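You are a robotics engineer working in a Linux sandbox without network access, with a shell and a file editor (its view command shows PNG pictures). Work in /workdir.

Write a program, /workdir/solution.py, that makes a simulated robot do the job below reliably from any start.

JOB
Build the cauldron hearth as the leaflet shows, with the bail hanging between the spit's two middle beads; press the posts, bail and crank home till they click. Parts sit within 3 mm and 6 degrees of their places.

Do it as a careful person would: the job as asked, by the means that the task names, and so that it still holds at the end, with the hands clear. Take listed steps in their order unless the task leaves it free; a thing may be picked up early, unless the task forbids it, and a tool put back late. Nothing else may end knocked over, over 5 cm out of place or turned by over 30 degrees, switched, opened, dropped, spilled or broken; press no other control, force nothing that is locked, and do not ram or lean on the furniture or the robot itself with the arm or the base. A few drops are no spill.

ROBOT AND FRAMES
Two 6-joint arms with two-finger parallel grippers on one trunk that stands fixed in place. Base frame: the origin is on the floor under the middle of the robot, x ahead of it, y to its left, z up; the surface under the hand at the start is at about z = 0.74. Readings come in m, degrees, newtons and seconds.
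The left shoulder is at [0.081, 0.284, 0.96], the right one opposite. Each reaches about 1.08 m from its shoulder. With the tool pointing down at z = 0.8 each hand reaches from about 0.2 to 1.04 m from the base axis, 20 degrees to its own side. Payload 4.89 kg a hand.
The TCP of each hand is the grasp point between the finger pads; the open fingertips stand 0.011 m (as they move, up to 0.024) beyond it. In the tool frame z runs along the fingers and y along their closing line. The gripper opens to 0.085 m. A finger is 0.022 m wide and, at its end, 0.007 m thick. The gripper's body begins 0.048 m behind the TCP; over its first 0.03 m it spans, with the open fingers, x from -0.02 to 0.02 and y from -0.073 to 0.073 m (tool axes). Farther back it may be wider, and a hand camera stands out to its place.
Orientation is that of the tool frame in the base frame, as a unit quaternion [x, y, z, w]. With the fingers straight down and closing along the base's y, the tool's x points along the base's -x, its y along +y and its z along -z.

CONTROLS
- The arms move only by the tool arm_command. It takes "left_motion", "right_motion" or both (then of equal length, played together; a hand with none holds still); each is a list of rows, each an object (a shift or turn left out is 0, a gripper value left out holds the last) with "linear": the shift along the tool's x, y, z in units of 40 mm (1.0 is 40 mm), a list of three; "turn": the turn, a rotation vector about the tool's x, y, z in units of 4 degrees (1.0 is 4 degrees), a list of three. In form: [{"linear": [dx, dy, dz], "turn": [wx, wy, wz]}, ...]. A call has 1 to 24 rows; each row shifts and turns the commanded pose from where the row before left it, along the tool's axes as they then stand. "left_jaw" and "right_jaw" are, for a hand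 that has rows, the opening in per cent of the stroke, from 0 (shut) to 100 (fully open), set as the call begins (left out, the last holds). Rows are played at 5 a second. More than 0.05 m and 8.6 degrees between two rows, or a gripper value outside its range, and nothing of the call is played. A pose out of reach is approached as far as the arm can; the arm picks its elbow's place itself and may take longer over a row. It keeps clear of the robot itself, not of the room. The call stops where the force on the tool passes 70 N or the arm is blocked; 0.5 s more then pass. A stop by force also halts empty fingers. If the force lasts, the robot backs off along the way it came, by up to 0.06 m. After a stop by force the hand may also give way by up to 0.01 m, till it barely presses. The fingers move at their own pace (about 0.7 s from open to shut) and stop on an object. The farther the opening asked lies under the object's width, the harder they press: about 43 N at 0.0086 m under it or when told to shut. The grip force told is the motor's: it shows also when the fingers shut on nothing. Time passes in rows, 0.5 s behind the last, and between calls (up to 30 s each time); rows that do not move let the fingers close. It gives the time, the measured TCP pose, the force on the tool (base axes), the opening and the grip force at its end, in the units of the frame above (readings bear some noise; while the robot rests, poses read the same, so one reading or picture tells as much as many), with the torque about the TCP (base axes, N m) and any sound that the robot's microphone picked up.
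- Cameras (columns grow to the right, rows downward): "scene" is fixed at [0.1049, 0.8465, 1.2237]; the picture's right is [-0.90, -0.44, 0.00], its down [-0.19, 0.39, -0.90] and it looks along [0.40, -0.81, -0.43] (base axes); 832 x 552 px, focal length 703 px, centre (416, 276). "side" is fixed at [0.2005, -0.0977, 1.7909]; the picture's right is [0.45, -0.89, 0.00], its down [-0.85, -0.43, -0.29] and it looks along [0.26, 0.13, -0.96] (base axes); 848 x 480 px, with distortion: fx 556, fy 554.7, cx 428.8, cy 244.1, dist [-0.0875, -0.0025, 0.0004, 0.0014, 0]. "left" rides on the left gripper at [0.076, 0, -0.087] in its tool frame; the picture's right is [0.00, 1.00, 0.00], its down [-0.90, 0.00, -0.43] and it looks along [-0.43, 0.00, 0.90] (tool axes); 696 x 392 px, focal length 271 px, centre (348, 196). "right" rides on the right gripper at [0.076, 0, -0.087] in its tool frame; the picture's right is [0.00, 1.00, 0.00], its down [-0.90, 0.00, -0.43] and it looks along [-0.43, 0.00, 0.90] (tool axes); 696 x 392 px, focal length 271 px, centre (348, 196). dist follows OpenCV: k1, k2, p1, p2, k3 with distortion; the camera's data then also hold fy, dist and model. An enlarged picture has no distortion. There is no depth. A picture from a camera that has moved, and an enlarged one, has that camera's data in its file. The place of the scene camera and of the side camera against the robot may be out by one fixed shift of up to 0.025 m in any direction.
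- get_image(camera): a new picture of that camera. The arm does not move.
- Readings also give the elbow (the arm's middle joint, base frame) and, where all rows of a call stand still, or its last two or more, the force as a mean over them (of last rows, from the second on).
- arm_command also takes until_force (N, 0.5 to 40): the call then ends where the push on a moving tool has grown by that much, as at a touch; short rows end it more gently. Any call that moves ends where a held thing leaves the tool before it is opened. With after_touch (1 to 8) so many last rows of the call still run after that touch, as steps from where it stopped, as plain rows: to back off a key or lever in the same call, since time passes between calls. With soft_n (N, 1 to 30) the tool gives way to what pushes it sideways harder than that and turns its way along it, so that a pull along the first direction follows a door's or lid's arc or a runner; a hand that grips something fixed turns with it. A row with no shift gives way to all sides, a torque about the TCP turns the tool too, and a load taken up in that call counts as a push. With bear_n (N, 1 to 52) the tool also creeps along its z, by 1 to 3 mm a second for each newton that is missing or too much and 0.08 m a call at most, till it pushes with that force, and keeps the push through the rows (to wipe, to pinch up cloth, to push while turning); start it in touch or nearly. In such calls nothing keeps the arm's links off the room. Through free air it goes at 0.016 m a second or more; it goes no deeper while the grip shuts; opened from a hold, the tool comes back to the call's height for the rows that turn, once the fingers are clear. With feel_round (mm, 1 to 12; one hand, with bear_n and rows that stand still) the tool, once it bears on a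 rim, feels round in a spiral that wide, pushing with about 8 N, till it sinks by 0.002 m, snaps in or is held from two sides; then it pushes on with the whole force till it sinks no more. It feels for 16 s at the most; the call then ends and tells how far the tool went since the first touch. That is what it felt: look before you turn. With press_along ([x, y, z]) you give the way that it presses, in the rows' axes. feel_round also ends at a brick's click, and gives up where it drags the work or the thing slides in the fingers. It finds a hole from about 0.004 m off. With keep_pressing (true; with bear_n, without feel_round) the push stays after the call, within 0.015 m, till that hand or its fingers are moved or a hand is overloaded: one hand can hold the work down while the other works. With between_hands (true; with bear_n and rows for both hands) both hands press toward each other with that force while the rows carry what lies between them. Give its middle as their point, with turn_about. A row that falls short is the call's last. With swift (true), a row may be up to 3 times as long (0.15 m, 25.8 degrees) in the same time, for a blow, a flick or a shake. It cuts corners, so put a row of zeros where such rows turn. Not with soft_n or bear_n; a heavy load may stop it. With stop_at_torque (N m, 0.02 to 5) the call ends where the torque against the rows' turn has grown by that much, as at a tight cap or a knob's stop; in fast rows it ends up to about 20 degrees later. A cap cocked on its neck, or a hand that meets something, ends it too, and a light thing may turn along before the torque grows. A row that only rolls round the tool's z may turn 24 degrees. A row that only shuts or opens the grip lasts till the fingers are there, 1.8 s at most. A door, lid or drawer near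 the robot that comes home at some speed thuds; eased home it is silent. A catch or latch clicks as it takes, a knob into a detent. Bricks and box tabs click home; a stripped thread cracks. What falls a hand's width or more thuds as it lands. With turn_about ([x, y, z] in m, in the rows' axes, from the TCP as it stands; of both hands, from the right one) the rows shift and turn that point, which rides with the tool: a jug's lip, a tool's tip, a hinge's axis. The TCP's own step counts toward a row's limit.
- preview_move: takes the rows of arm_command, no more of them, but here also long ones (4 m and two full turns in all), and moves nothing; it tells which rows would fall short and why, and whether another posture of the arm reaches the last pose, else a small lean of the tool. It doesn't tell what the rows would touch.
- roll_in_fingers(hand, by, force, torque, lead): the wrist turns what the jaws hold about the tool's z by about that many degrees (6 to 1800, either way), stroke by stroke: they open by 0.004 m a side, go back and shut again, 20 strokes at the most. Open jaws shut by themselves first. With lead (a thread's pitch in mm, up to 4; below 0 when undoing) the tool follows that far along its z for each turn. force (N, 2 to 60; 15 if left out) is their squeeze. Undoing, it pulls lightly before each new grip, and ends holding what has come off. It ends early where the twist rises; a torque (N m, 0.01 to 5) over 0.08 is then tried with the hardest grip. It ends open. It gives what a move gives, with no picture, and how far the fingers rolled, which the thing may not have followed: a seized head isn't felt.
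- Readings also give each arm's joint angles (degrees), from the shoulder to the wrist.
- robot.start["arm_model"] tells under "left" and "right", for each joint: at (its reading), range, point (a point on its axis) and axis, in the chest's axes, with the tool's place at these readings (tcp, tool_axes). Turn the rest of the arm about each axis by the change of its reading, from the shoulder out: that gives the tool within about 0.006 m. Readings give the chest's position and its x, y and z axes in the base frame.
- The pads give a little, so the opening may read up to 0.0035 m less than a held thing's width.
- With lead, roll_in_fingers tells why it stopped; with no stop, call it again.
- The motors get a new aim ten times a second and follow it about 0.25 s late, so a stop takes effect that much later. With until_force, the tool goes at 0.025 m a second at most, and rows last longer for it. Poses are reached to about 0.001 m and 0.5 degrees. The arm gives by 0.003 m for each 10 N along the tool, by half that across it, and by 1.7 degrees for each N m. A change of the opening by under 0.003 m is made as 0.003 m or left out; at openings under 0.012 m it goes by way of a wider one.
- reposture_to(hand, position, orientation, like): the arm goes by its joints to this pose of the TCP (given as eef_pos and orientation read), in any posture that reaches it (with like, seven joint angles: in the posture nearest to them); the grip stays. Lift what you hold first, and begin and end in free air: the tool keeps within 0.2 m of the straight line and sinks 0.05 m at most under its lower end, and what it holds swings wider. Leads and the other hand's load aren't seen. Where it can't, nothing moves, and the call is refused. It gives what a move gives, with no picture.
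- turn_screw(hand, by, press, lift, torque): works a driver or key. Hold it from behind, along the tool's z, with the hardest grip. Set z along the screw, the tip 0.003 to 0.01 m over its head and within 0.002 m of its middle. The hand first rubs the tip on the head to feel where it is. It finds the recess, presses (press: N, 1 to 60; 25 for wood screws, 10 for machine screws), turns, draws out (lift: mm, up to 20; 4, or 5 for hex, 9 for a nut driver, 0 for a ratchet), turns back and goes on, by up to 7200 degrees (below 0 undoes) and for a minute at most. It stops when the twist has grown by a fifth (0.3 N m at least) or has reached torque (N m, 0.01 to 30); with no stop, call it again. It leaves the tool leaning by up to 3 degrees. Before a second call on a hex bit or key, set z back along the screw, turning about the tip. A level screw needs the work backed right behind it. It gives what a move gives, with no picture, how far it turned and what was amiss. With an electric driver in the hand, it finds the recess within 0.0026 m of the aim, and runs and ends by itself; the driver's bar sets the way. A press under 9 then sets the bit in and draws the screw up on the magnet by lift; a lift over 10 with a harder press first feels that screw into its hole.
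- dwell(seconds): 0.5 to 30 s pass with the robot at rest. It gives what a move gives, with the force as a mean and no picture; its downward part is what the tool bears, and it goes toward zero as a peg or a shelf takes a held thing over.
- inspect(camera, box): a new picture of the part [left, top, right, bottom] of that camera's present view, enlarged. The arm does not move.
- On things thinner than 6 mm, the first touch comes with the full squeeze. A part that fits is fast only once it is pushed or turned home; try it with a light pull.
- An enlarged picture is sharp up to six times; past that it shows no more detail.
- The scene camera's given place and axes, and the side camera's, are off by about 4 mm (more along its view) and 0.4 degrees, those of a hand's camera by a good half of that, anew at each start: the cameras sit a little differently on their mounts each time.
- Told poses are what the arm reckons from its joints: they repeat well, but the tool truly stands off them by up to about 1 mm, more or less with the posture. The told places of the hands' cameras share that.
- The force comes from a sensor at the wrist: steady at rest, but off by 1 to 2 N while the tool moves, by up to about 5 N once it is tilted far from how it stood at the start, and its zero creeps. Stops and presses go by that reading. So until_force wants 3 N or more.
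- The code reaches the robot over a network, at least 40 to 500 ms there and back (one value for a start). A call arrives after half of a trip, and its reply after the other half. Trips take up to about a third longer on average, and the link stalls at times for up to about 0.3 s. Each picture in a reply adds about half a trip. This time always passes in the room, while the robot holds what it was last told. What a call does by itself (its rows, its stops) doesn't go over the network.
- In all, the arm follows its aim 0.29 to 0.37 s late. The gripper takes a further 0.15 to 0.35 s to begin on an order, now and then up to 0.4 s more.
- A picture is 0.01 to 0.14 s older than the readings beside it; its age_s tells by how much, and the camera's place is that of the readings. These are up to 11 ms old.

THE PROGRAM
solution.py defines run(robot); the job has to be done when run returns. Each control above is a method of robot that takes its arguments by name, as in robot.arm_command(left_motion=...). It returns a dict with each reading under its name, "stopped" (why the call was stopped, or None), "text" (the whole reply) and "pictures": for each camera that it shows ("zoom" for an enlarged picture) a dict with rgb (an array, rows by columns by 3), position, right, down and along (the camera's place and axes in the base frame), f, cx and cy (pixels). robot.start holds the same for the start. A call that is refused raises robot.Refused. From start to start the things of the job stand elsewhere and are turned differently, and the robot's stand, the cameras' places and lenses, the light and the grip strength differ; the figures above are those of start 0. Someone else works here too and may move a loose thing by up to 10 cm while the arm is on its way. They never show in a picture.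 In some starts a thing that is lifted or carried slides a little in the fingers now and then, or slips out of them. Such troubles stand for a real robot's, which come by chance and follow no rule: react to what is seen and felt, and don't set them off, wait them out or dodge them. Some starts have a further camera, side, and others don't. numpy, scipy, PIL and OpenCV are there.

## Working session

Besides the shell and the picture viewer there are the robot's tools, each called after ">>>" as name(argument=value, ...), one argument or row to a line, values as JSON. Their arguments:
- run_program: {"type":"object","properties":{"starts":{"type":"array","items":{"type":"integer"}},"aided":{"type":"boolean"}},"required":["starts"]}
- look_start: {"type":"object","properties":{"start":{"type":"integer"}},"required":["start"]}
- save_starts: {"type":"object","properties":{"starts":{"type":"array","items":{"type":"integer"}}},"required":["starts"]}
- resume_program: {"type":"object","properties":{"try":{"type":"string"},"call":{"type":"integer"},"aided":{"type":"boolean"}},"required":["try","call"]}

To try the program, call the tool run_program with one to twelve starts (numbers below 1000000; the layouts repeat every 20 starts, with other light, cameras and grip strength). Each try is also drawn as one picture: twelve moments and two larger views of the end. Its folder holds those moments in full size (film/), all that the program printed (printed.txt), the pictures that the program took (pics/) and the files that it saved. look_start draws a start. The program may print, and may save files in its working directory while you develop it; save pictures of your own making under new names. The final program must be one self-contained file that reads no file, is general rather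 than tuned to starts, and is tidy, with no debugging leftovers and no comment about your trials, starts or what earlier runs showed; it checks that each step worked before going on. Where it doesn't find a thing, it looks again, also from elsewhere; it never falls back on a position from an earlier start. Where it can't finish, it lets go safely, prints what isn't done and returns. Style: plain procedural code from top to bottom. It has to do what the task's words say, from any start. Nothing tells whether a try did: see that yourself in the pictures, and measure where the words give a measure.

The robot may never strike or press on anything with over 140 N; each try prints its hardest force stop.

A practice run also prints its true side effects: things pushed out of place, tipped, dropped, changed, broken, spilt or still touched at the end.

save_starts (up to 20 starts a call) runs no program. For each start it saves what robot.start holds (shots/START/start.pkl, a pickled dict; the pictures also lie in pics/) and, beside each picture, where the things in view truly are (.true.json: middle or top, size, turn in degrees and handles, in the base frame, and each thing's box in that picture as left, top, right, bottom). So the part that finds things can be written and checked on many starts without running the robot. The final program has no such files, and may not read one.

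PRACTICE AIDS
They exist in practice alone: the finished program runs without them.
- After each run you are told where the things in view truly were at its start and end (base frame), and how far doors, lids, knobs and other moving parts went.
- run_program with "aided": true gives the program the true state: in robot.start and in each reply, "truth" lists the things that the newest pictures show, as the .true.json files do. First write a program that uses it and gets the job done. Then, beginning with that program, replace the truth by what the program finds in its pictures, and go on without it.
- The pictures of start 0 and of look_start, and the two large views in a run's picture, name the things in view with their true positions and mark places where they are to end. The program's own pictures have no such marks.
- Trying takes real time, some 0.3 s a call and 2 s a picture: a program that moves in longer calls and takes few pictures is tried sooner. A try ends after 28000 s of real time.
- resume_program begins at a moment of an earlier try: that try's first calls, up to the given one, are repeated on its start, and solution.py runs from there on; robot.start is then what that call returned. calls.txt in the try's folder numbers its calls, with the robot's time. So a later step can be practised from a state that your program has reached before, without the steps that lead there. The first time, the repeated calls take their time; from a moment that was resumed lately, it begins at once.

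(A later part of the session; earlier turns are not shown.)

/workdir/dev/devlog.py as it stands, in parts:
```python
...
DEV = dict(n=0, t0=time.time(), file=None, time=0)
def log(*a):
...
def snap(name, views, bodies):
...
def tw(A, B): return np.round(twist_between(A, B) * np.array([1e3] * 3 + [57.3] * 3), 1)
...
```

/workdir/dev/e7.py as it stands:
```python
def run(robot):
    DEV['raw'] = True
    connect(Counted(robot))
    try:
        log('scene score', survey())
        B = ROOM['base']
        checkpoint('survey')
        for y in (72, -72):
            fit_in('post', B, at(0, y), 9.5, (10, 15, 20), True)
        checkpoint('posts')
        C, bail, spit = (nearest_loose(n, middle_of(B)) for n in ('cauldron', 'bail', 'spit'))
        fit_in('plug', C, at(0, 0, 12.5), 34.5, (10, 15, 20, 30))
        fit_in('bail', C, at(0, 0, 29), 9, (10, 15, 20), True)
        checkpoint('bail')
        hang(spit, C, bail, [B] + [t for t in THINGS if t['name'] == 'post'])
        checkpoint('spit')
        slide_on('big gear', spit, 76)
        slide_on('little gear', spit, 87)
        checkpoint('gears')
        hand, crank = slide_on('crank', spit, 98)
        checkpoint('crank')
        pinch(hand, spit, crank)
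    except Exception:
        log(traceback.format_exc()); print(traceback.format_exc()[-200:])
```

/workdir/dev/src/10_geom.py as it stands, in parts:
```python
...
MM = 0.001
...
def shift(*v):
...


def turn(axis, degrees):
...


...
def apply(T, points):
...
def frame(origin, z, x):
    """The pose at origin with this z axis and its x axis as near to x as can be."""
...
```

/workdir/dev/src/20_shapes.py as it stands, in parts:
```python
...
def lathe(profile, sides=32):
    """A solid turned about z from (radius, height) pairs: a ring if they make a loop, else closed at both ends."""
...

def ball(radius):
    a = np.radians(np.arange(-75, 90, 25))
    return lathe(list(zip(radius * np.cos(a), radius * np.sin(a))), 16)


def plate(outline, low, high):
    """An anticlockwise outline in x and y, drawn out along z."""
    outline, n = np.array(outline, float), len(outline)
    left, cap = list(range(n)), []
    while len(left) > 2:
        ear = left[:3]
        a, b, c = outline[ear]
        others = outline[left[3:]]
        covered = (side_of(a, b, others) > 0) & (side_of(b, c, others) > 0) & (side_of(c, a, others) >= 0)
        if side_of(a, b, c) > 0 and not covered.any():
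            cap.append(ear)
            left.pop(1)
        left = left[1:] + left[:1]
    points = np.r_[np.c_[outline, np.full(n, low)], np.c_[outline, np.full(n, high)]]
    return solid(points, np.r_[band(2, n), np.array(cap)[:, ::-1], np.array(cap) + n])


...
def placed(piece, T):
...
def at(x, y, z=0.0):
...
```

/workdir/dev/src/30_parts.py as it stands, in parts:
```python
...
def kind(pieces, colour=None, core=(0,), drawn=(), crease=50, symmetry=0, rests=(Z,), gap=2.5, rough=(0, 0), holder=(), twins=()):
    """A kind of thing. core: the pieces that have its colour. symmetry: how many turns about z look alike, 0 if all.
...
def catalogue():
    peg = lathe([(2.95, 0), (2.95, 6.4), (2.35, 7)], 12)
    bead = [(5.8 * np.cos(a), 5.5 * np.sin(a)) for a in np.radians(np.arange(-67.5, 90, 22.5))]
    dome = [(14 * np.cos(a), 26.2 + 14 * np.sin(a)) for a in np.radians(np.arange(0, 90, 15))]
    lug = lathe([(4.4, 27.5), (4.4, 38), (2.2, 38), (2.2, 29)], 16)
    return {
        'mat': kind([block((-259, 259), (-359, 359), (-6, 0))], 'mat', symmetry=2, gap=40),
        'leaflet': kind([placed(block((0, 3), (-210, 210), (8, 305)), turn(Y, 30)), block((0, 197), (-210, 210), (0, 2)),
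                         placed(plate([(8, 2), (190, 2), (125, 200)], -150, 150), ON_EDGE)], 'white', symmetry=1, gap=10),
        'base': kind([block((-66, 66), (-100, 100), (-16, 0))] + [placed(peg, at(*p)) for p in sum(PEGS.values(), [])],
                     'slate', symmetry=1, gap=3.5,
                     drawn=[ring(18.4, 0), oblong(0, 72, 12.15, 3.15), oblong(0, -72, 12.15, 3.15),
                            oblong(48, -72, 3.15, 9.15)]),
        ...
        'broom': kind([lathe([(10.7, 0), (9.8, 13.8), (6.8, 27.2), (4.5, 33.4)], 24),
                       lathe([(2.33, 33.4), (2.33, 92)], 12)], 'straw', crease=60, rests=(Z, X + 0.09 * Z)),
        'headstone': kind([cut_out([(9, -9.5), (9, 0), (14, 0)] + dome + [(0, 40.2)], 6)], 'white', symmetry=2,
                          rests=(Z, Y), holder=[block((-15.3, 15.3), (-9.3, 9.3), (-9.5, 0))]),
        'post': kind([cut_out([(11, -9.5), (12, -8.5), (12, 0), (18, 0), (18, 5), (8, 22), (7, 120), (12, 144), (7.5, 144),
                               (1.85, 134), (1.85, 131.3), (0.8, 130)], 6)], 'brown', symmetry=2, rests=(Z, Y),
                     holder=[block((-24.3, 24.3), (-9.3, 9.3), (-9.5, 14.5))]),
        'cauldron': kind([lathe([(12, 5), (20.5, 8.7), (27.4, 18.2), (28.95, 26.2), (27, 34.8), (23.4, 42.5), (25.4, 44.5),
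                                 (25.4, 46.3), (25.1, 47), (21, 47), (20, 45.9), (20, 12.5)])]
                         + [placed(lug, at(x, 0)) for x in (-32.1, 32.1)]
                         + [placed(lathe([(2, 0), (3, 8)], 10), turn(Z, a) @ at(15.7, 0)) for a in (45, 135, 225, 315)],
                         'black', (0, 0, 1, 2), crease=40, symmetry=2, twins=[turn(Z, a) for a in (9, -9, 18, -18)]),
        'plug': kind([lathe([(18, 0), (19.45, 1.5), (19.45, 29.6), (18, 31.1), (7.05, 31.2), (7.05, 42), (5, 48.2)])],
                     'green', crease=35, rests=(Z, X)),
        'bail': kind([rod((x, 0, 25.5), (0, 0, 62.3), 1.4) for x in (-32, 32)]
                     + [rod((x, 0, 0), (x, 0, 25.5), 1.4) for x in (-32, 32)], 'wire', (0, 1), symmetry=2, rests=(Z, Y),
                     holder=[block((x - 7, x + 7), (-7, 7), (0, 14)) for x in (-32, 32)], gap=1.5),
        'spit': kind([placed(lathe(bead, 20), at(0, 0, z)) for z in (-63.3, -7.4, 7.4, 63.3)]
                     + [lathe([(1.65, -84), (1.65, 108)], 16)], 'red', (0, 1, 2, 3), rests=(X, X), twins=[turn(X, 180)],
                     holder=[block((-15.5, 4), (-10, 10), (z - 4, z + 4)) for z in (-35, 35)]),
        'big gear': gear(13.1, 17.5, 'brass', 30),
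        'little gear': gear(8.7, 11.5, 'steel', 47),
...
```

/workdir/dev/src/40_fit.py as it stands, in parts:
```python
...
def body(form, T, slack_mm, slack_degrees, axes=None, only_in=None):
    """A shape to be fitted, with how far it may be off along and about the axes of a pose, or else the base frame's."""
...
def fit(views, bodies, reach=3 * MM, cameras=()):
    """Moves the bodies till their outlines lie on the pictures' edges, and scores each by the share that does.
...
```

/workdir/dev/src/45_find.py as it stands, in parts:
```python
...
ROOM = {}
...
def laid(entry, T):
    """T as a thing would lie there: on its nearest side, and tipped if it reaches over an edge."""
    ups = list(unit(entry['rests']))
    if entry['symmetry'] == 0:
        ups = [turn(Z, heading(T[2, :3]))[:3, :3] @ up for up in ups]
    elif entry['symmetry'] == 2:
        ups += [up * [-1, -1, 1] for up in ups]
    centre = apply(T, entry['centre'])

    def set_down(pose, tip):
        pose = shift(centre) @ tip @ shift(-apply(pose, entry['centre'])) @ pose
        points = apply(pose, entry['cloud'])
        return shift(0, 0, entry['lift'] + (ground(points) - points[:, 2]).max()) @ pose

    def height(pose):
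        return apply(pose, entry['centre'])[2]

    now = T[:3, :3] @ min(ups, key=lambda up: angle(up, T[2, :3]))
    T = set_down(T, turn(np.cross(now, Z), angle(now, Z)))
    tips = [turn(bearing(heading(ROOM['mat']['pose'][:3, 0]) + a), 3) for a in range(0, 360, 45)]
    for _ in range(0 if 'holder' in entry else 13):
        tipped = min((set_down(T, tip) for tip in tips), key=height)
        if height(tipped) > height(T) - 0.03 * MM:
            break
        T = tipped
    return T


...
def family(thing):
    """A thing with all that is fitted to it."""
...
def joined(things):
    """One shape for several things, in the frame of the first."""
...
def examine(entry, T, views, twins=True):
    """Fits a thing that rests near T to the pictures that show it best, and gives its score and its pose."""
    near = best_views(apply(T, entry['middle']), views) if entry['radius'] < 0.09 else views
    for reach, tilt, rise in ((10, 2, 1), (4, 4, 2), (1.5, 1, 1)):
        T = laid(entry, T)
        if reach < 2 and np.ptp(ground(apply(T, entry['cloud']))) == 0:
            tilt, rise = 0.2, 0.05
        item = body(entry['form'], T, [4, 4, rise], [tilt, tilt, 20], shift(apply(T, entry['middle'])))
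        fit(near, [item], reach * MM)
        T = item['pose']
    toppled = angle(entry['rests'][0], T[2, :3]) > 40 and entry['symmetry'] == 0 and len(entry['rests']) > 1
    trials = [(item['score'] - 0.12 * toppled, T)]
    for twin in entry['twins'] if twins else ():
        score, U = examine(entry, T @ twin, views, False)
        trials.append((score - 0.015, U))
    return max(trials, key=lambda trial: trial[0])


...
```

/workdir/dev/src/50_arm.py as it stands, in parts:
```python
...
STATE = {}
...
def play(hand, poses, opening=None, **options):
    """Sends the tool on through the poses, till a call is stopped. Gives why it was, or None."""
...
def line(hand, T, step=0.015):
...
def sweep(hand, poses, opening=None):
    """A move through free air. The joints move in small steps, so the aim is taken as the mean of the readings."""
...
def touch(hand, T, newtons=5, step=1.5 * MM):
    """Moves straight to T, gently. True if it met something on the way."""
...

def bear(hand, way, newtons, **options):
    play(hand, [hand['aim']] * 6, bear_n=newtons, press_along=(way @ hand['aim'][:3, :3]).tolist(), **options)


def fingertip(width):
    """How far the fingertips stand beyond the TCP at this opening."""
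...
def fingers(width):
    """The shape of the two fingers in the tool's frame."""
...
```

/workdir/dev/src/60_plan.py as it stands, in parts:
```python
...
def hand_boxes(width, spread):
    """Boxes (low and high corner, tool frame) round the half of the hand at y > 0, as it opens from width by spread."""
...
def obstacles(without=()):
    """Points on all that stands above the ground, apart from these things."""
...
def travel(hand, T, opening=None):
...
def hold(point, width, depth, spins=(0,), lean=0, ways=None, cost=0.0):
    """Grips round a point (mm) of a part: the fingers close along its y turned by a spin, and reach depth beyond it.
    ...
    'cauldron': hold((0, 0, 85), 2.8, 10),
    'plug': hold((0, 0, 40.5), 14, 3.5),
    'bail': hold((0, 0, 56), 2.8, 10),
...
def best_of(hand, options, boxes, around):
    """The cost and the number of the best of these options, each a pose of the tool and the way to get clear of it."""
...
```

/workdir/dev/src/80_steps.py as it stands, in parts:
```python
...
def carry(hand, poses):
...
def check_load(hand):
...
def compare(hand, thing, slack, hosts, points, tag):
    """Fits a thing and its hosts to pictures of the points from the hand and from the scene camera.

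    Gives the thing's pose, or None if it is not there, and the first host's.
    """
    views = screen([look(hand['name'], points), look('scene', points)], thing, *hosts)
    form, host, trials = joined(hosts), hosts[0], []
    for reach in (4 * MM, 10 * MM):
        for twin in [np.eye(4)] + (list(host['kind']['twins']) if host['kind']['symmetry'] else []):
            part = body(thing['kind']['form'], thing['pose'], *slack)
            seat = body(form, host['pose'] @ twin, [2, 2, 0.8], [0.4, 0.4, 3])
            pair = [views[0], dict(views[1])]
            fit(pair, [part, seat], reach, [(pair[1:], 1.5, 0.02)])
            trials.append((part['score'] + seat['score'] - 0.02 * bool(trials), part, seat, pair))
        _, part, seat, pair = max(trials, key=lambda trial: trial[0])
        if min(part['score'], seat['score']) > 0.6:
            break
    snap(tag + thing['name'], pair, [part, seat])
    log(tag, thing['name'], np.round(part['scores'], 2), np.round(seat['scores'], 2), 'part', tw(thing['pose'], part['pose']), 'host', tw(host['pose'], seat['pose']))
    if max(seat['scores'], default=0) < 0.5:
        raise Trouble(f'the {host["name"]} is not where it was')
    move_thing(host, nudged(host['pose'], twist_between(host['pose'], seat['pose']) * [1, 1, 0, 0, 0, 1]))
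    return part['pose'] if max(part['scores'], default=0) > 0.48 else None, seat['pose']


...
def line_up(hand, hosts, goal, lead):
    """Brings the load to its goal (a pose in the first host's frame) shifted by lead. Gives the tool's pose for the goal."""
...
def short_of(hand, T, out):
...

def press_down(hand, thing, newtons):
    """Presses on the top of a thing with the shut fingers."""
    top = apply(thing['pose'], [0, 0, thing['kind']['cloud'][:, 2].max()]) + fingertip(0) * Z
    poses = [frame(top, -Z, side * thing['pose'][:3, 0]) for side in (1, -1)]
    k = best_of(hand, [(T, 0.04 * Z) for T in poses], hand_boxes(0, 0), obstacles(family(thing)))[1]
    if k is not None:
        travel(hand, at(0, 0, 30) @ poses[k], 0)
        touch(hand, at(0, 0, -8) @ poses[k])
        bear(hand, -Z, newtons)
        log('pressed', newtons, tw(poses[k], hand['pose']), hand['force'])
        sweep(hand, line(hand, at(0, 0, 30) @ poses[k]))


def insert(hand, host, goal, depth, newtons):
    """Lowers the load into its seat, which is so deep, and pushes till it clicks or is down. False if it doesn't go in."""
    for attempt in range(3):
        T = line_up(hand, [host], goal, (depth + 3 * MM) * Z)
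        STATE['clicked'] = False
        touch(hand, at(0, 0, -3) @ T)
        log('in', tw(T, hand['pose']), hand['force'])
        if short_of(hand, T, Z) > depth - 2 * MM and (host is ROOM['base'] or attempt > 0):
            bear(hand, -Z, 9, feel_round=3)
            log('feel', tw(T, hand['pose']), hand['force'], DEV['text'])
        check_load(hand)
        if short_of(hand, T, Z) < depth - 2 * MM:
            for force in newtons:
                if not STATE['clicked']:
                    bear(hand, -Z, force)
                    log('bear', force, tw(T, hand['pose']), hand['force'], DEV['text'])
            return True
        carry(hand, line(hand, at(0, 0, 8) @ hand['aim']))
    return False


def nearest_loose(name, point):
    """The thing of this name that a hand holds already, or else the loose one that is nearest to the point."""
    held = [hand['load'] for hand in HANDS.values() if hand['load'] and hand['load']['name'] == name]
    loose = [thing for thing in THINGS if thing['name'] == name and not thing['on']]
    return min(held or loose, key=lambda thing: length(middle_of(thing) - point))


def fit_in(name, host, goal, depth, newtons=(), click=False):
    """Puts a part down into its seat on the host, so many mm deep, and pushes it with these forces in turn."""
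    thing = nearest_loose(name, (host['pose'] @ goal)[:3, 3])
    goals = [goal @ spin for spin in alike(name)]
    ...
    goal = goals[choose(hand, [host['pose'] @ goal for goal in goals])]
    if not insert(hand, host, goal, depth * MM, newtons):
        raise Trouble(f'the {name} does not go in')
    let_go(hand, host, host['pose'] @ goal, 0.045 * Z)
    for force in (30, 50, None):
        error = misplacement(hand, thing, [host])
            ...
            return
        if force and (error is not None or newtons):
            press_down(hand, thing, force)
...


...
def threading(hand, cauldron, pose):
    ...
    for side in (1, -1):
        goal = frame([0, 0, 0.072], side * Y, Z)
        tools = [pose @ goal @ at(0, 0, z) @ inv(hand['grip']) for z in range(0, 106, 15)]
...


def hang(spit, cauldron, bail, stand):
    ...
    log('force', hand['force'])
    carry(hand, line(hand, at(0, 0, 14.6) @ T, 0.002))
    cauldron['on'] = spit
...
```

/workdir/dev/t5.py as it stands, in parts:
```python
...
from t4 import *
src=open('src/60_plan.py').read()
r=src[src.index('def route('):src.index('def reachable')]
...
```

```bash
cd /workdir && for s in 2 3 7 9; do echo == $s; sed -n '/CHECKPOINT survey/,/CHECKPOINT posts/p' runs/014_start$s/log.txt | grep -v "refit\|closed\|grip \|sits_\|SOUND.*snap\|CHECK" | sed 's/the [a-z]* tool went since the first touch//' | cut -c1-135 | grep -v "measure_" ; done; grep -h "measure_ post" runs/014_start7/log.txt | cut -c1-140
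```

```text
== 2
[163s c73] in [-0.4  0.   1.2  0.  -0.1  0.1] [0.3 0.1 1.3]
[165s c74] bear 10 [-0.1 -0.1 -0.2  0.  -0.1  0.2] [-0.69  0.58  8.07] heard: snap
[169s c78] SITS post [ 0.  -0.   0.1 -0.   0.   0.7]
[208s c101] in [ 0.5  0.1  9.9 -0.3 -0.1  0.2] [ 0.1 -0.6  0.5]
[215s c102]    STOP : [0.0037, 0.0005, -0.0086] / stopped in row 6 (right hand): it sank and bears again, or is held from two sides; th
[215s c102] feel [ 4.1  0.6  1.2 -0.2  0.4  0.2] [ 0.31 -0.82  7.21] : [0.0037, 0.0005, -0.0086] / stopped in row 6 (right hand): it sa
[217s c103] bear 10 [ 4.6  0.9  1.  -0.2  0.4  0.2] [-0.92 -0.97  8.82] 
[219s c104] bear 15 [ 5.1  1.   0.8 -0.2  0.4  0.2] [-1.21 -1.24 14.21] 
[221s c105] bear 20 [ 3.8  0.9  0.2 -0.3  0.2  0.1] [-5.08 -2.64 18.78] heard: snap
[225s c109] SITS post [-0.   0.   0.2 -0.   0.1  0.7]
== 3
[162s c72] in [-0.3 -0.6  1.6 -0.1 -0.3 -0. ] [0.1 0.6 1.5]
[164s c73] bear 10 [-0.  -0.2  1.4 -0.3 -0.3 -0. ] [-0.59  0.63  8.35] 
[166s c74] bear 15 [ 0.1 -0.1  0.4 -0.3 -0.2  0.1] [-1.12  0.02 13.61] heard: snap
[170s c78] SITS post [ 0.1 -0.   0.1  0.1  0.1  0.6]
[213s c104] in [-0.1  0.3  1.4  0.  -0.3  0. ] [-0.6  0.2  1.2]
[215s c105] bear 10 [ 0.3  0.4  1.2 -0.1 -0.1  0. ] [-1.13 -0.11  8.57] 
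[217s c106] bear 15 [ 0.3  0.2  0.  -0.1 -0.1  0. ] [-2.17 -1.08 13.32] heard: snap
[221s c110] SITS post [0.  0.1 0.  0.1 0.1 0.5]
== 7
[188s c72] in [-0.4  0.4  9.5 -0.1 -0.1  0.1] [0.  0.2 0.4]
[206s c73] feel [ 2.9  0.8  9.3 -0.1  0.2 -0.7] [-0.91  0.26  7.88] : [0.0031, 0.0004, -0.0004]
[224s c85] in [ 0.3 -0.1  7.4  0.1 -0.   0. ] [-0.6 -0.4 -0.3]
[226s c86] bear 10 [ 0.5 -0.1  1.   0.  -0.   0. ] [-0.97  0.14  6.43] 
[228s c87] bear 15 [ 0.5 -0.2 -0.   0.  -0.2  0. ] [-2.69  1.28 14.15] heard: snap
[234s c91] SITS post [-0.  -0.   0.2  0.1  0.2  0.6]
[294s c121] in [ 0.4 -0.5  7.8  0.3 -0.2 -0.3] [-0.8  0.8  0.3]
[312s c122] feel [ 1.5 -1.8  1.   0.6 -0.6 -1.1] [-0.28  0.34  7.93] : [0.0004, -0.0018, -0.0005]
[315s c123] bear 10 [ 1.7 -2.3  0.9  0.7 -0.4 -0.1] [0.22 2.11 9.13] 
[317s c124] bear 15 [ 1.1 -1.6 -0.2  0.5 -0.4 -0.1] [-1.23  2.36 13.75] heard: snap
[322s c128] SITS post [-0.   0.1  0.2 -0.1  0.1  0. ]
== 9
[178s c74] in [ 0.2 -0.   9.6  0.4 -0.1 -0.1] [0.3 0.1 1.2]
[186s c75]    STOP : [-0.0015, -0.0011, -0.0099] / heard: snap / stopped in row 6 (left hand): it sank and bears again, or is held from
[186s c75] feel [-1.2 -1.6 -0.4  0.8 -0.4 -0.1] [-0.08  0.75  7.87] : [-0.0015, -0.0011, -0.0099] / heard: snap / stopped in row 6 (lef
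[190s c79] SITS post [ 0.1 -0.1  0.1 -0.1  0.1  0.1]
[240s c106] in [-0.3  0.   9.7  0.4 -0.2  0.1] [0.3 0.4 0.9]
[258s c107] feel [ 3.2  0.3  5.2  0.   0.2 -0.9] [0.08 0.4  8.13] : [0.0033, 0.0001, -0.0044]
[260s c108] bear 10 [ 3.2  0.   0.2  0.1 -0.2  0.1] [-0.51  0.02  5.97] 
[262s c109] bear 15 [ 3.5  0.4  0.2  0.  -0.1  0.1] [-0.89 -0.31 14.11] 
[264s c110] bear 20 [ 2.7  0.6 -0.4 -0.1 -0.4  0.1] [-3.81 -1.38 18.55] heard: snap
[268s c114] SITS post [0.  0.1 0.1 0.  0.1 0.2]
[179s c67] measure_ post [0.65 0.82] [0.86 0.92] part [ 0.5  0.3 -0.2 -0.  -0.1 -0.4] host [ 0.1  0.4 -0.7 -0.1 -0.  -0. ]
[182s c70] measure_ post [0.65 0.82] [0.85 0.92] part [ 0.2 -0.6 -0.1 -0.1 -0.1 -1.3] host [ 0.  -0.1 -0.6 -0.  -0.   0. ]
[214s c80] measure_ post [0.6  0.81] [0.84 0.93] part [-2.1  0.2  0.8 -0.1  1.   0.9] host [ 0.2  0.2 -0.4 -0.1 -0.  -0. ]
[218s c83] measure_ post [0.62 0.81] [0.87 0.93] part [-0.2  0.1 -0.1  0.1  0.1  0.3] host [-0.2 -0.2 -0.5 -0.1 -0.   0. ]
[283s c115] measure_ post [0.81 0.74] [0.89 0.92] part [-0.7  0.3 -0.3 -0.1  0.1 -0.1] host [-0.1 -0.6  0.  -0.  -0.  -0. ]
[288s c119] measure_ post [0.73 0.78] [0.91 0.92] part [ 0.7 -0.6 -0.2  0.  -0.1  0.1] host [ 0.  -0.2 -0.  -0.  -0.1  0.1]
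```

```bash
cd /workdir/dev && python3 - <<'E'
p='src/30_parts.py'; s=open(p).read()
s=s.replace("""        'plug': kind([lathe([(18, 0), (19.45, 1.5), (19.45, 29.6), (18, 31.1), (7.05, 31.2), (7.05, 42), (5, 48.2)])],
                     'green', crease=35, rests=(Z, X)),""","""        'plug': kind([lathe([(18, 0), (19.4, 1.5), (19.4, 29.6), (18, 31.1), (7.05, 31.2), (7.05, 42), (5, 48.2)])]
                     + [placed(bubble, turn(Z, a) @ at(13.25, 0, 31)) for a in range(0, 360, 60)],
                     'green', crease=35, symmetry=6, rests=(Z, X), twins=[turn(Z, a) for a in (15, 30, 45)]),""")
s=s.replace("""    lug = lathe(""","""    bubble = lathe([(3.2 * np.cos(a), 3.2 * np.sin(a)) for a in np.radians(np.arange(0, 90, 22.5))], 16)
    lug = lathe(""")
s=s.replace("(20, 45.9), (20, 12.5)])]","(20, 45.9), (20, 11.5)])]")
open(p,'w').write(s)
p='src/20_shapes.py'; s=open(p).read()
a=s.index('def ball('); b=s.index('def plate(')
s=s[:a]+s[b:]
open(p,'w').write(s)
p='src/45_find.py'; s=open(p).read()
s=s.replace("""    if entry['symmetry'] == 0:
        ups = [turn""","""    if entry['symmetry'] not in (1, 2):
        ups = [turn""")
s=s.replace("and entry['symmetry'] == 0 and len(entry['rests']) > 1","and entry['symmetry'] != 1 and len(entry['rests']) > 1")
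open(p,'w').write(s)
p='src/50_arm.py'; s=open(p).read()
s=s.replace('''def bear(hand, way, newtons, **options):
    play(hand, [hand['aim']] * 6, bear_n=newtons, press_along=(way @ hand['aim'][:3, :3]).tolist(), **options)
''','''def bear(hand, newtons, poses=None):
    """Pushes downward with this force, on the spot or while the tool goes through the poses."""
    play(hand, poses or [hand['aim']] * int(3 + newtons / 3), bear_n=newtons, press_along=(-hand['aim'][2, :3]).tolist())
''')
open(p,'w').write(s)
p='src/60_plan.py'; s=open(p).read()
s=s.replace("'plug': hold((0, 0, 40.5), 14, 3.5),","'plug': hold((0, 0, 40.5), 14, 3.5, (0, 30)),")
open(p,'w').write(s)

p='src/80_steps.py'; s=open(p).read()
a=s.index("    form, host, trials = joined(hosts), hosts[0], []"); b=s.index("    snap(tag + thing['name'], pair")
s=s[:a]+'''    form, host = joined(hosts), hosts[0]

    def trial(part_pose, host_pose, reach, handicap=0.02):
        part = body(thing['kind']['form'], part_pose, *slack)
        seat, pair = body(form, host_pose, [2, 2, 0.8], [0.4, 0.4, 3]), [views[0], dict(views[1])]
        fit(pair, [part, seat], reach * MM, [(pair[1:], 1.5, 0.02)])
        return part['score'] + seat['score'] - handicap, part, seat, pair

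    trials = [trial(thing['pose'], host['pose'], 4, 0)]
    _, part, seat, pair = trials[0]
    if min(part['score'], seat['score']) < 0.6:
        trials.append(trial(thing['pose'], host['pose'], 10))
    trials += [trial(part['pose'], host['pose'] @ twin, 4) for twin in host['kind']['twins'] if host['kind']['symmetry']]
    trials += [trial(part['pose'] @ twin, seat['pose'], 3) for twin in thing['kind']['twins'] if thing['kind']['symmetry']]
    _, part, seat, pair = max(trials, key=lambda result: result[0])
'''+s[b:]
a=s.index("def press_down("); b=s.index("def nearest_loose")
s=s[:a]+'''def press_down(hand, thing, newtons):
    """Presses on the top of a thing with the shut fingers."""
    top = apply(thing['pose'], [0, 0, thing['kind']['cloud'][:, 2].max()]) + fingertip(0) * Z
    poses = [frame(top, -Z, side * thing['pose'][:3, 0]) for side in (1, -1)]
    k = best_of(hand, [(T, 0.045 * Z) for T in poses], hand_boxes(0, 0), obstacles(family(thing)))[1]
    if k is not None:
        travel(hand, at(0, 0, 45) @ poses[k], 0)
        touch(hand, at(0, 0, -8) @ poses[k])
        bear(hand, newtons)
        log('pressed', newtons, tw(poses[k], hand['pose']), hand['force'])
        sweep(hand, line(hand, at(0, 0, 45) @ poses[k]))


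def work_in(hand, T, depth, degrees):
    """Leans the load off the rim of its seat, slides its low corner against the seat's wall and rights it there."""
    foot = T @ hand['grip'] @ shift(0, 0, hand['load']['kind']['cloud'][:, 2].min() + depth)
    way = (foot @ turn(Z, degrees))[:3, 0]

    def leaning(offset, lean, rise=0.0):
        tilt = shift(foot[:3, 3]) @ turn(np.cross(Z, way), lean) @ shift(-foot[:3, 3])
        return shift(way * offset * MM + rise * MM * Z) @ tilt @ shift(depth * Z) @ T

    sweep(hand, line(hand, at(0, 0, 2) @ hand['aim']) + [leaning(-1.3, 4, 2.5)])
    touch(hand, leaning(-1.3, 4, -3), 4, MM)
    log('  leaned', tw(T, hand['pose']))
    path = [leaning(x, 4) for x in np.linspace(-1.3, 2.2, 10)] + [leaning(x, a) for x, a in np.linspace((2.2, 4), (0, 0), 9)]
    bear(hand, 5, [shift((hand['aim'] - path[0])[2, 3] * Z) @ P for P in path])


def insert(hand, host, goal, depth, click):
    """Lowers the load into its seat, which is so deep, and pushes till it clicks or is down. False if it doesn't go in."""
    for degrees in (45, 225, 135, 315):
        T = line_up(hand, [host], goal, (depth + 3 * MM) * Z)
        STATE['clicked'] = False
        touch(hand, at(0, 0, -3) @ T)
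        log('in', tw(T, hand['pose']), hand['force'])
        check_load(hand)
        if short_of(hand, T, Z) > depth - 2.5 * MM and host is ROOM['base']:
            work_in(hand, T, depth, degrees)
            log('worked', tw(T, hand['pose']), hand['force'], DEV['text'])
        if short_of(hand, T, Z) < depth - 2.5 * MM or STATE['clicked']:
            for newtons in (10, 15, 20):
                if not (STATE['clicked'] if click else short_of(hand, T, Z) < MM):
                    bear(hand, newtons)
                    log('bear', newtons, tw(T, hand['pose']), hand['force'], DEV['text'])
            return True
        carry(hand, line(hand, at(0, 0, 8) @ hand['aim']))
    return False


'''+s[b:]
s=s.replace('''def fit_in(name, host, goal, depth, newtons=(), click=False):
    """Puts a part down into its seat on the host, so many mm deep, and pushes it with these forces in turn."""''','''def fit_in(name, host, goal, depth, click=False):
    """Puts a part down into its seat on the host, so many mm deep, and sees that it sits there."""''')
s=s.replace("depth * MM, newtons):\n        raise","depth * MM, click):\n        raise")
s=s.replace("for force in (30, 50, None):","for force in (30, 50, 50, None):")
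s=s.replace("if force and (error is not None or newtons):","if force and (error is not None or name == 'plug'):")
s=s.replace("goal = frame([0, 0, 0.072], side * Y, Z)","goal = frame([0, 0, 0.0735], side * Y, Z)").replace("at(0, 0, 14.6) @ T","at(0, 0, 15.6) @ T")
open(p,'w').write(s)
s=open('e7.py').read()
s=s.replace("fit_in('post', B, at(0, y), 9.5, (10, 15, 20), True)","fit_in('post', B, at(0, y), 9.5, True)")
s=s.replace("at(0, 0, 12.5), 34.5, (10, 15, 20, 30))","at(0, 0, 11.5) @ turn(Z, 30), 35.5)").replace("at(0, 0, 29), 9, (10, 15, 20), True)","at(0, 0, 31.5), 6.5, True)")
s=s.replace("        for y in (72, -72):","        fit_in('headstone', B, at(48, -72) @ turn(Z, 90), 9.5)\n        for y in (72, -72):")
open('e7.py','w').write(s)
E
./mk e7.py
```

```text
1741 ../solution.py
```

>>> run_program(
  starts=[2,3,7,9],
)

```text
start 2: the program ran to its end; ended at 676 s after 360 calls; force stops 0; side effects: none; picture: runs/016_start2/film.png
truly, at the start (base frame, m): hearth base middle [0.608, 0.068, 0.757], turned -93.0 degrees; fire light middle [0.552, 0.231, 0.762], turned -93.0 degrees; hearth stone middle [0.616, 0.218, 0.753], turned 76.0 degrees; hearth stone middle [0.443, 0.463, 0.747], turned 88.0 degrees; hearth stone middle [0.426, 0.314, 0.751], turned -66.0 degrees; hearth stone middle [0.749, 0.357, 0.753], turned 160.0 degrees; hearth stone middle [0.796, 0.334, 0.753], turned -116.0 degrees; small pumpkin middle [0.571, 0.338, 0.758], turned 23.0 degrees; small pumpkin middle [0.382, 0.266, 0.752], turned 125.0 degrees; toy broom middle [0.695, 0.288, 0.792], turned -93.0 degrees; headstone middle [0.698, 0.353, 0.771], turned -93.0 degrees; lugged cauldron middle [0.569, -0.106, 0.769], turned -3.0 degrees; potion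 plug middle [0.706, -0.26, 0.77], turned 132.0 degrees; beaded spit middle [0.473, 0.063, 0.762], turned 177.0 degrees; big spit gear middle [0.402, -0.034, 0.749], turned 66.0 degrees; little spit gear middle [0.509, 0.072, 0.751], turned 47.0 degrees
truly, at the end (base frame, m): hearth base middle [0.609, 0.106, 0.757], turned -94.0 degrees; fire light middle [0.552, 0.231, 0.762], turned -93.0 degrees; hearth stone middle [0.616, 0.219, 0.753], turned 76.0 degrees; hearth stone middle [0.443, 0.463, 0.747], turned 88.0 degrees; hearth stone middle [0.426, 0.314, 0.751], turned -66.0 degrees; hearth stone middle [0.749, 0.357, 0.753], turned 160.0 degrees; hearth stone middle [0.796, 0.334, 0.753], turned -116.0 degrees; small pumpkin middle [0.571, 0.338, 0.758], turned 23.0 degrees; small pumpkin middle [0.382, 0.266, 0.752], turned 125.0 degrees; toy broom middle [0.695, 0.289, 0.792], turned -93.0 degrees; headstone middle [0.652, 0.03, 0.777], turned -94.0 degrees; lugged cauldron middle [0.609, 0.108, 0.828], turned 177.0 degrees; potion plug middle [0.61, 0.108, 0.84], turned -33.0 degrees; beaded spit middle [0.609, 0.095, 0.894], turned 177.0 degrees; big spit gear middle [0.603, 0.001, 0.893], turned 178.0 degrees; little spit gear middle [0.602, -0.029, 0.751], turned -10.0 degrees
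^^^^^^^^^^^^^^^^^^^^^^^^^^^^^^^^^^^^^^^^^^^^^
  File "solution.py", line 1440, in compare
    raise Trouble(f'the {host["name"]} is not where it was')
<run_path>.Trouble: the spit is not where it was

start 3: the program ran to its end; ended at 567 s after 327 calls; force stops 0; side effects: none; picture: runs/016_start3/film.png
truly, at the start (base frame, m): hearth base middle [0.603, -0.16, 0.757], turned -90.0 degrees; fire light middle [0.534, 0.107, 0.762], turned -158.0 degrees; hearth stone middle [0.492, 0.169, 0.753], turned 143.0 degrees; hearth stone middle [0.624, -0.022, 0.753], turned 162.0 degrees; hearth stone middle [0.385, 0.179, 0.747], turned -172.0 degrees; hearth stone middle [0.731, 0.203, 0.752], turned -100.0 degrees; hearth stone middle [0.425, 0.055, 0.753], turned -29.0 degrees; small pumpkin middle [0.599, 0.164, 0.758], turned -170.0 degrees; small pumpkin middle [0.671, 0.205, 0.757], turned -119.0 degrees; toy broom middle [0.68, 0.065, 0.792], turned -90.0 degrees; headstone middle [0.68, 0.13, 0.771], turned -90.0 degrees; lugged cauldron middle [0.562, -0.322, 0.769], turned 90.0 degrees; potion plug middle [0.424, -0.249, 0.77], turned 179.0 degrees; beaded spit middle [0.468, -0.171, 0.762], turned 180.0 degrees; big spit gear middle [0.548, -0.522, 0.75], turned 94.0 degrees; little spit gear middle [0.435, -0.501, 0.751], turned 173.0 degrees
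truly, at the end (base frame, m): hearth base middle [0.606, -0.126, 0.757], turned -89.0 degrees; fire light middle [0.534, 0.107, 0.762], turned -158.0 degrees; hearth stone middle [0.492, 0.169, 0.753], turned 143.0 degrees; hearth stone middle [0.624, -0.015, 0.753], turned 166.0 degrees; hearth stone middle [0.385, 0.179, 0.747], turned -172.0 degrees; hearth stone middle [0.731, 0.204, 0.752], turned -101.0 degrees; hearth stone middle [0.425, 0.055, 0.753], turned -29.0 degrees; small pumpkin middle [0.599, 0.164, 0.758], turned -170.0 degrees; small pumpkin middle [0.671, 0.205, 0.757], turned -117.0 degrees; toy broom middle [0.68, 0.065, 0.792], turned -90.0 degrees; headstone middle [0.654, -0.198, 0.777], turned -89.0 degrees; lugged cauldron middle [0.605, -0.123, 0.828], turned 1.0 degrees; potion plug middle [0.605, -0.123, 0.84], turned 93.0 degrees; beaded spit middle [0.605, -0.137, 0.894], turned -179.0 degrees; big spit gear middle [0.606, -0.23, 0.893], turned -162.0 degrees; little spit gear middle [0.593, -0.264, 0.753], turned -80.0 degrees
^^^^^^^^^^^^^^^^^^^^^^^^^^^^^^^^^^^^^^^^^^^^^
  File "solution.py", line 1440, in compare
    raise Trouble(f'the {host["name"]} is not where it was')
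<run_path>.Trouble: the spit is not where it was

start 7: the program ran to its end; ended at 886 s after 394 calls; force stops 0; side effects: spit kit crank is still touched; picture: runs/016_start7/film.png
truly, at the start (base frame, m): hearth base middle [0.431, -0.063, 0.757], turned -89.0 degrees; fire light middle [0.242, 0.301, 0.76], turned 91.0 degrees; hearth stone middle [0.467, 0.21, 0.753], turned -153.0 degrees; hearth stone middle [0.337, 0.237, 0.753], turned 86.0 degrees; hearth stone middle [0.269, 0.118, 0.753], turned -170.0 degrees; hearth stone middle [0.461, 0.111, 0.753], turned 159.0 degrees; hearth stone middle [0.282, 0.047, 0.753], turned -146.0 degrees; small pumpkin middle [0.547, 0.274, 0.758], turned 39.0 degrees; small pumpkin middle [0.388, 0.266, 0.758], turned -91.0 degrees; toy broom middle [0.501, 0.164, 0.792], turned -89.0 degrees; headstone middle [0.499, 0.229, 0.771], turned -89.0 degrees; lugged cauldron middle [0.384, -0.227, 0.769], turned 143.0 degrees; potion plug middle [0.248, -0.148, 0.77], turned -74.0 degrees; beaded spit middle [0.297, -0.078, 0.762], turned -179.0 degrees; big spit gear middle [0.294, -0.382, 0.751], turned -144.0 degrees; little spit gear middle [0.362, -0.418, 0.751], turned -95.0 degrees
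truly, at the end (base frame, m): hearth base middle [0.431, -0.042, 0.757], turned -89.0 degrees; fire light middle [0.242, 0.302, 0.76], turned 90.0 degrees; hearth stone middle [0.467, 0.21, 0.753], turned -153.0 degrees; hearth stone middle [0.337, 0.237, 0.753], turned 86.0 degrees; hearth stone middle [0.269, 0.118, 0.753], turned -170.0 degrees; hearth stone middle [0.461, 0.111, 0.753], turned 159.0 degrees; hearth stone middle [0.282, 0.047, 0.753], turned -146.0 degrees; small pumpkin middle [0.547, 0.274, 0.758], turned 39.0 degrees; small pumpkin middle [0.388, 0.266, 0.758], turned -91.0 degrees; toy broom middle [0.501, 0.164, 0.792], turned -89.0 degrees; headstone middle [0.48, -0.113, 0.777], turned -89.0 degrees; lugged cauldron middle [0.431, -0.039, 0.828], turned 1.0 degrees; potion plug middle [0.431, -0.039, 0.84], turned 90.0 degrees; beaded spit middle [0.431, -0.053, 0.894], turned -179.0 degrees; big spit gear middle [0.434, -0.146, 0.893], turned -1.0 degrees; little spit gear middle [0.432, -0.187, 0.753], turned 160.0 degrees
^^^^^^^^^^^^^^^^^^^^^^^^^^^^^^^^^^^^^^^^^^^^^
  File "solution.py", line 1440, in compare
    raise Trouble(f'the {host["name"]} is not where it was')
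<run_path>.Trouble: the spit is not where it was

start 9: the program ran to its end; ended at 498 s after 236 calls; force stops 0; side effects: spit kit spit is still touched; picture: runs/016_start9/film.png
truly, at the start (base frame, m): hearth base middle [0.48, 0.043, 0.757], turned -90.0 degrees; fire light middle [0.577, 0.412, 0.76], turned 44.0 degrees; hearth stone middle [0.292, 0.162, 0.753], turned 50.0 degrees; hearth stone middle [0.497, 0.349, 0.753], turned -143.0 degrees; hearth stone middle [0.319, 0.24, 0.753], turned 137.0 degrees; hearth stone middle [0.512, 0.4, 0.753], turned -106.0 degrees; hearth stone middle [0.456, 0.407, 0.752], turned -94.0 degrees; small pumpkin middle [0.38, 0.417, 0.752], turned 104.0 degrees; small pumpkin middle [0.455, 0.176, 0.758], turned 144.0 degrees; toy broom middle [0.555, 0.268, 0.792], turned -90.0 degrees; headstone middle [0.555, 0.333, 0.771], turned -90.0 degrees; lugged cauldron middle [0.369, -0.131, 0.769], turned -162.0 degrees; potion plug middle [0.402, -0.287, 0.77], turned -74.0 degrees; beaded spit middle [0.345, 0.031, 0.762], turned 180.0 degrees; big spit gear middle [0.28, -0.164, 0.749], turned -21.0 degrees; little spit gear middle [0.51, -0.289, 0.751], turned -21.0 degrees
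truly, at the end (base frame, m): hearth base middle [0.48, 0.043, 0.757], turned -90.0 degrees; fire light middle [0.577, 0.412, 0.76], turned 44.0 degrees; hearth stone middle [0.292, 0.162, 0.753], turned 50.0 degrees; hearth stone middle [0.497, 0.349, 0.753], turned -143.0 degrees; hearth stone middle [0.319, 0.24, 0.753], turned 137.0 degrees; hearth stone middle [0.512, 0.4, 0.753], turned -106.0 degrees; hearth stone middle [0.456, 0.407, 0.752], turned -94.0 degrees; small pumpkin middle [0.38, 0.417, 0.752], turned 104.0 degrees; small pumpkin middle [0.455, 0.176, 0.758], turned 144.0 degrees; toy broom middle [0.555, 0.268, 0.792], turned -90.0 degrees; headstone middle [0.528, -0.029, 0.777], turned -90.0 degrees; lugged cauldron middle [0.38, -0.183, 0.775], turned -159.0 degrees; potion plug middle [0.393, -0.213, 0.766], turned 25.0 degrees; beaded spit middle [0.366, -0.143, 0.823], turned -34.0 degrees; big spit gear middle [0.28, -0.164, 0.749], turned -21.0 degrees; little spit gear middle [0.51, -0.289, 0.751], turned -21.0 degrees
^^^^^^^^^^^^^^^^^^^^^^^^^^^^^^^^^^^^^^^^^
  File "solution.py", line 1440, in compare
    raise Trouble(f'the {host["name"]} is not where it was')
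<run_path>.Trouble: the cauldron is not where it was
```

```bash
cd /workdir; f(){ sed -n "/$2/,/Traceback/p" runs/016_start$1/log.txt | grep -v "refit\|closed\|sits_\|SOUND.*snap\|CHECK" | sed 's/the [a-z]* tool went since the first touch//' | cut -c1-140; }; for s in 2 3 7 9; do echo == $s; sed -n '/CHECKPOINT survey/,/CHECKPOINT bail/p' runs/016_start$s/log.txt | grep "\] in \|worked\|SITS\|pressed" | awk '{printf "%s | ", $0} /SITS/{print ""}' | sed -E 's/\[[0-9]+s c[0-9]+\] //g; s/  +/ /g' | cut -c1-260; done; echo; f 2 "CHECKPOINT bail"; echo; f 9 "CHECKPOINT bail"
```

```text
== 2
in [ 0.1 -0.3 9.6 -0.2 -0. -0.2] [0.4 0.3 0.5] | worked [ 0.1 0.4 1.2 -0.1 -0.1 0.2] [ 0.2 -0.5 0.3] | SITS headstone [ 0.2 0.3 -0.1 0.1 0. 0.2] | 
in [-0.1 -0.1 9.9 0.3 0.3 0. ] [ 0.3 -0.1 0.9] | worked [ 0.4 -0.5 1.5 0. 0.2 -0.1] [0.8 1.2 5. ] | SITS post [ 0. -0. 0.1 -0.1 -0. 0.5] | 
in [-0.3 0.4 9.6 0.1 0.1 0.3] [ 0.4 -0.8 0.5] | worked [ 0.8 0.6 1.3 -0.2 -0.2 0.2] [ 0.9 -0.3 4. ] | SITS post [-0. 0.1 0.3 -0. 0.1 0.7] | 
in [ 0.3 0.5 -0.5 -0. 0.1 0. ] [ 0.8 -0.5 1.1] | SITS plug [ 0.2 0.2 -0.5 -0.3 -0.2 1. ] | 
in [ 0.1 0. 0.6 0.3 -0.3 0.1] [ 0.2 -1.1 -0.9] | SITS bail [-0. -0. 0. -0.2 -0.1 -0.2] | 
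== 3
in [ 0.2 -0.3 9.6 -0.2 0.1 0.1] [0. 0.1 1.6] | worked [ 0.5 -0.7 0.6 0.2 0.4 0.1] [ 0.2 -0.1 0.3] | SITS headstone [-0.1 -0.1 0. -0.2 -0.1 0.1] | 
in [-0. -0.4 1.2 0. -0. -0. ] [-0.3 0.1 1.2] | SITS post [ 0.1 0. -0. 0.1 0.1 0.7] | 
in [ 0.4 -0.2 2.4 -0.2 0.1 -0.1] [-0.1 -0.3 0.3] | SITS post [0. 0.1 0. 0.1 0.1 1.5] | 
in [-0.2 0.3 -0.1 0.4 0.4 0.1] [0.1 0.2 1.3] | SITS plug [ 0.2 -0.3 -0.4 -0.4 -0.2 1.1] | 
in [-0.3 -0.1 1.3 0.2 0.1 -0.3] [ 0.1 -0.2 1.2] | SITS bail [-0.1 0.3 0.4 0.4 0.1 0.2] | 
== 7
in [-0.5 -0.3 9.6 -0.1 0.3 -0.3] [0.2 0. 0.7] | worked [ 0.8 -0.1 1. -0.2 0.3 -0.3] [0. 0.1 0.6] | SITS headstone [ 0.2 0.2 0. -0.1 -0. 0.1] | 
in [-0. -0.4 1.3 0.1 -0.2 0.2] [ 0.2 -0.1 1.6] | SITS post [0. 0. 0.2 0. 0.1 0.7] | 
in [ 0.8 0.3 1.5 -0.1 0.3 -0. ] [0.3 0.5 2.3] | SITS post [-0. 0.2 0.3 -0.1 0.1 0.1] | 
in [ 0.1 0.3 -0.4 -0.1 -0.1 -0.2] [0.2 1.1 1.7] | SITS plug [-0. 0. -0.5 -0.4 -0.2 0. ] | 
in [ 0.3 0.4 1.4 -0.1 0. 0.2] [0.3 0.3 0.7] | SITS bail [-0.1 0.2 0.2 -0. 0.1 0.1] | 
== 9
in [ 0.1 -0.2 0.1 0.1 0. 0. ] [-0.4 -0.2 1.6] | SITS headstone [-0.1 -0.2 0.1 -0.4 -0. -0.1] | 
in [ 0.2 0.1 1.4 -0.2 -0.1 0.1] [-0.5 0.3 1.1] | SITS post [ 0.1 -0. 0.2 -0.1 0.1 -0.1] | 
in [-0.2 0.2 1.2 -0.2 -0.1 -0. ] [0.9 0.9 2.1] | SITS post [ 0.1 -0.1 0. -0. 0.1 -0.4] | 
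in [-0.4 0.3 0. -0. 0. -0.1] [0.8 0.7 1.7] | SITS plug [-0.3 0. -0.4 -0.1 -0.1 0.6] | 
in [ 0.1 0.3 1.4 0. -0.1 -0.1] [1. 1.2 2.1] | SITS bail [-0. -0.1 0.2 -0.2 -0. -0. ] | 

[413s c217] grip spit left cost 1.18 tilt 15 [ 0.469 -0.023  0.779]
[447s c232] grip cauldron right cost 0.06 tilt 0 [ 0.57  -0.105  0.846]
[485s c249] measure_ spit [0.95 0.95] [0.59 0.74] part [-0.1 -0.2 -0.1  0.2  0.1  0. ] host [-0.1 -0.9 -0.3  0.2  0.  -0.1]
[498s c256] measure_ spit [0.96 0.89] [0.62 0.64] part [ 0.5  0.2  0.2 -0.1  1.1  0.1] host [ 0.2  0.  -0.4  0.2 -0.1  0.1]
[504s c259] force [ 1.74  0.12 -0.54]
[510s c261] force [ 2.12  0.33 -1.67]
[510s c263] measure_ spit [0.91 0.95] [0.67 0.64] part [-0.  -0.4 -0.1  0.   0.3 -0. ] host [ 0.6 -0.3 -0.8  0.2  0.3  0.3]
[537s c270] measure_ spit [0.96 0.88] [0.74 0.76] part [0.1 0.  0.  0.1 0.4 0.1] host [-0.4 -0.1 -0.3 -0.1  0.2 -0.1]
[542s c275] measure_ spit [0.95 0.87] [0.77 0.76] part [ 0.2 -0.2  0.2  0.1 -0.  -0. ] host [ 0.1 -0.1 -0.3 -0.1  0.2 -0. ]
[548s c276] down [-0.4 -0.8  0.4  0.2 -0.1  0.1] 
[551s c280] SITS spit [-0.6 -0.6  0.2  0.2  1.9  0. ]
[551s c282] SITS cauldron [-0.9  0.3 -0.7 -0.5  0.5 -0.5]
[551s c284] SITS bail [-0.3  0.5 -0.7 -0.8  0.2 -0.6]
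[574s c292] grip big gear right cost 4.42 tilt 22 [ 0.402 -0.033  0.775]
[592s c301] measure_ big gear [0.75 0.63] [0.81 0.89] part [-1.1 -0.4 -0.1  0.1 -2.5  1.6] host [-0.4 -0.8  0.   0.1  0.   0.2]
[596s c305] measure_ big gear [0.75 0.61] [0.67 0.9 ] part [ 0.5  0.3  0.2 -0.3  0.6 -0.1] host [-0.5  1.3  0.3  0.1  0.   0.1]
[598s c308] measure_ big gear [0.75 0.63] [0.85 0.9 ] part [-0.3 -0.1 -0.   0.  -1.7 -0.3] host [ 0.4 -1.   0.   0.1  0.  -0. ]
[605s c312] slide 2 [ -2.2 -29.8  -0.2   0.2  -0.1   0.2] [ 0.55 -0.14  0.05]
[607s c313] slide 4 [ -1.7 -28.6  -0.1   0.2  -0.1   0.2] [0.43 0.02 0.59]
[607s c315] measure_ big gear [0.76 0.59] [0.87 0.9 ] part [ 0.1  0.2 -0.  -0.   0.   0.1] host [ 0.1 -0.1  0.2  0.1  0.  -0. ]
[607s c315] rel [-0.1  3.7 -0.2  0.2 -0.1  0.3]
[610s c316] slide 7 [ -1.3 -25.1  -0.3   0.3  -0.1   0.1] [ 0.34 -0.06  0.31]
[612s c317] slid [ -0.8 -22.3  -0.    0.1  -0.2   0.2] stopped in row 6 (right hand): touch
[615s c321] SITS big gear None
[629s c328] grip little gear right cost 4.98 tilt 34 [0.505 0.075 0.776]
[647s c337] measure_ little gear [0.69 0.37] [0.91 0.85] part [-0.7 -2.2 -0.6  0.  -1.8 -0.2] host [ 0.2 -0.9 -0.3  0.1  0.  -0.1]
[652s c342] measure_ little gear [0.67 0.4 ] [0.8  0.86] part [ 0.2 -1.1 -0.2 -0.   0.5 -0.3] host [ 0.4  3.3 -0.2  0.1 -0.   0. ]
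[655s c345] measure_ little gear [0.72 0.38] [0.89 0.83] part [ 0.   0.3  0.1  0.2 -0.2 -0.8] host [-0.1  5.   0.1  0.  -0.   0.1]
[658s c348] measure_ little gear [0.7 0.4] [0.94 0.76] part [-0.4 -0.2 -0.1 -0.  -1.1 -0.1] host [-0.2  5.1 -0.1 -0.   0.  -0.3]
[664s c351] slide 2 [ -1.  -19.4  -0.3  -0.2   0.2   0.2] [-0.37  0.08  0.32]
[665s c352] slide 4 [ -1.  -16.8  -0.6  -0.2   0.2   0. ] [-0.18  0.03  0.09]
[665s c354] measure_ little gear [0.74 0.46] [0.92 0.47] part [ 0.2  0.6  0.  -0.3  0.4  0.3] host [-2.4  1.8  0.4  0.6 -0.   1.3]
[665s c354] rel [ 0.2  3.1 -0.1 -1.1  0.6 -1. ]
[668s c355] slide 7 [ -1.3 -13.8  -0.5  -0.2   0.2   0.2] [ 0.02 -0.24 -0.19]
[672s c356] slid [-0.8 -0.2  0.3 -0.3  0.2  0.1] 
[674s c357]    SOUND heard: thud ['stopped', 'text', 'time_s', 'heard', 'pictures']
[676s c360] Traceback (most recent call last):

[467s c221] grip spit left cost 1.65 tilt 15 [0.346 0.14  0.779]
[482s c229] measure_ spit [0.92 0.43] [0.8  0.77] part [-0.3 -0.5 -0.3  0.3 -0.2 -0.5] host [-0.3 -0.5 -0.6  0.3  0.1 -0.1]
[496s c236] measure_ spit [0.59 0.34] [0.03 0.1 ] part [-4.9 -0.8 -5.6  1.8  0.6 -3.2] host [-0.6 -0.3  0.1 -0.  -0.1  0.7]
[496s c236] Traceback (most recent call last):
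```

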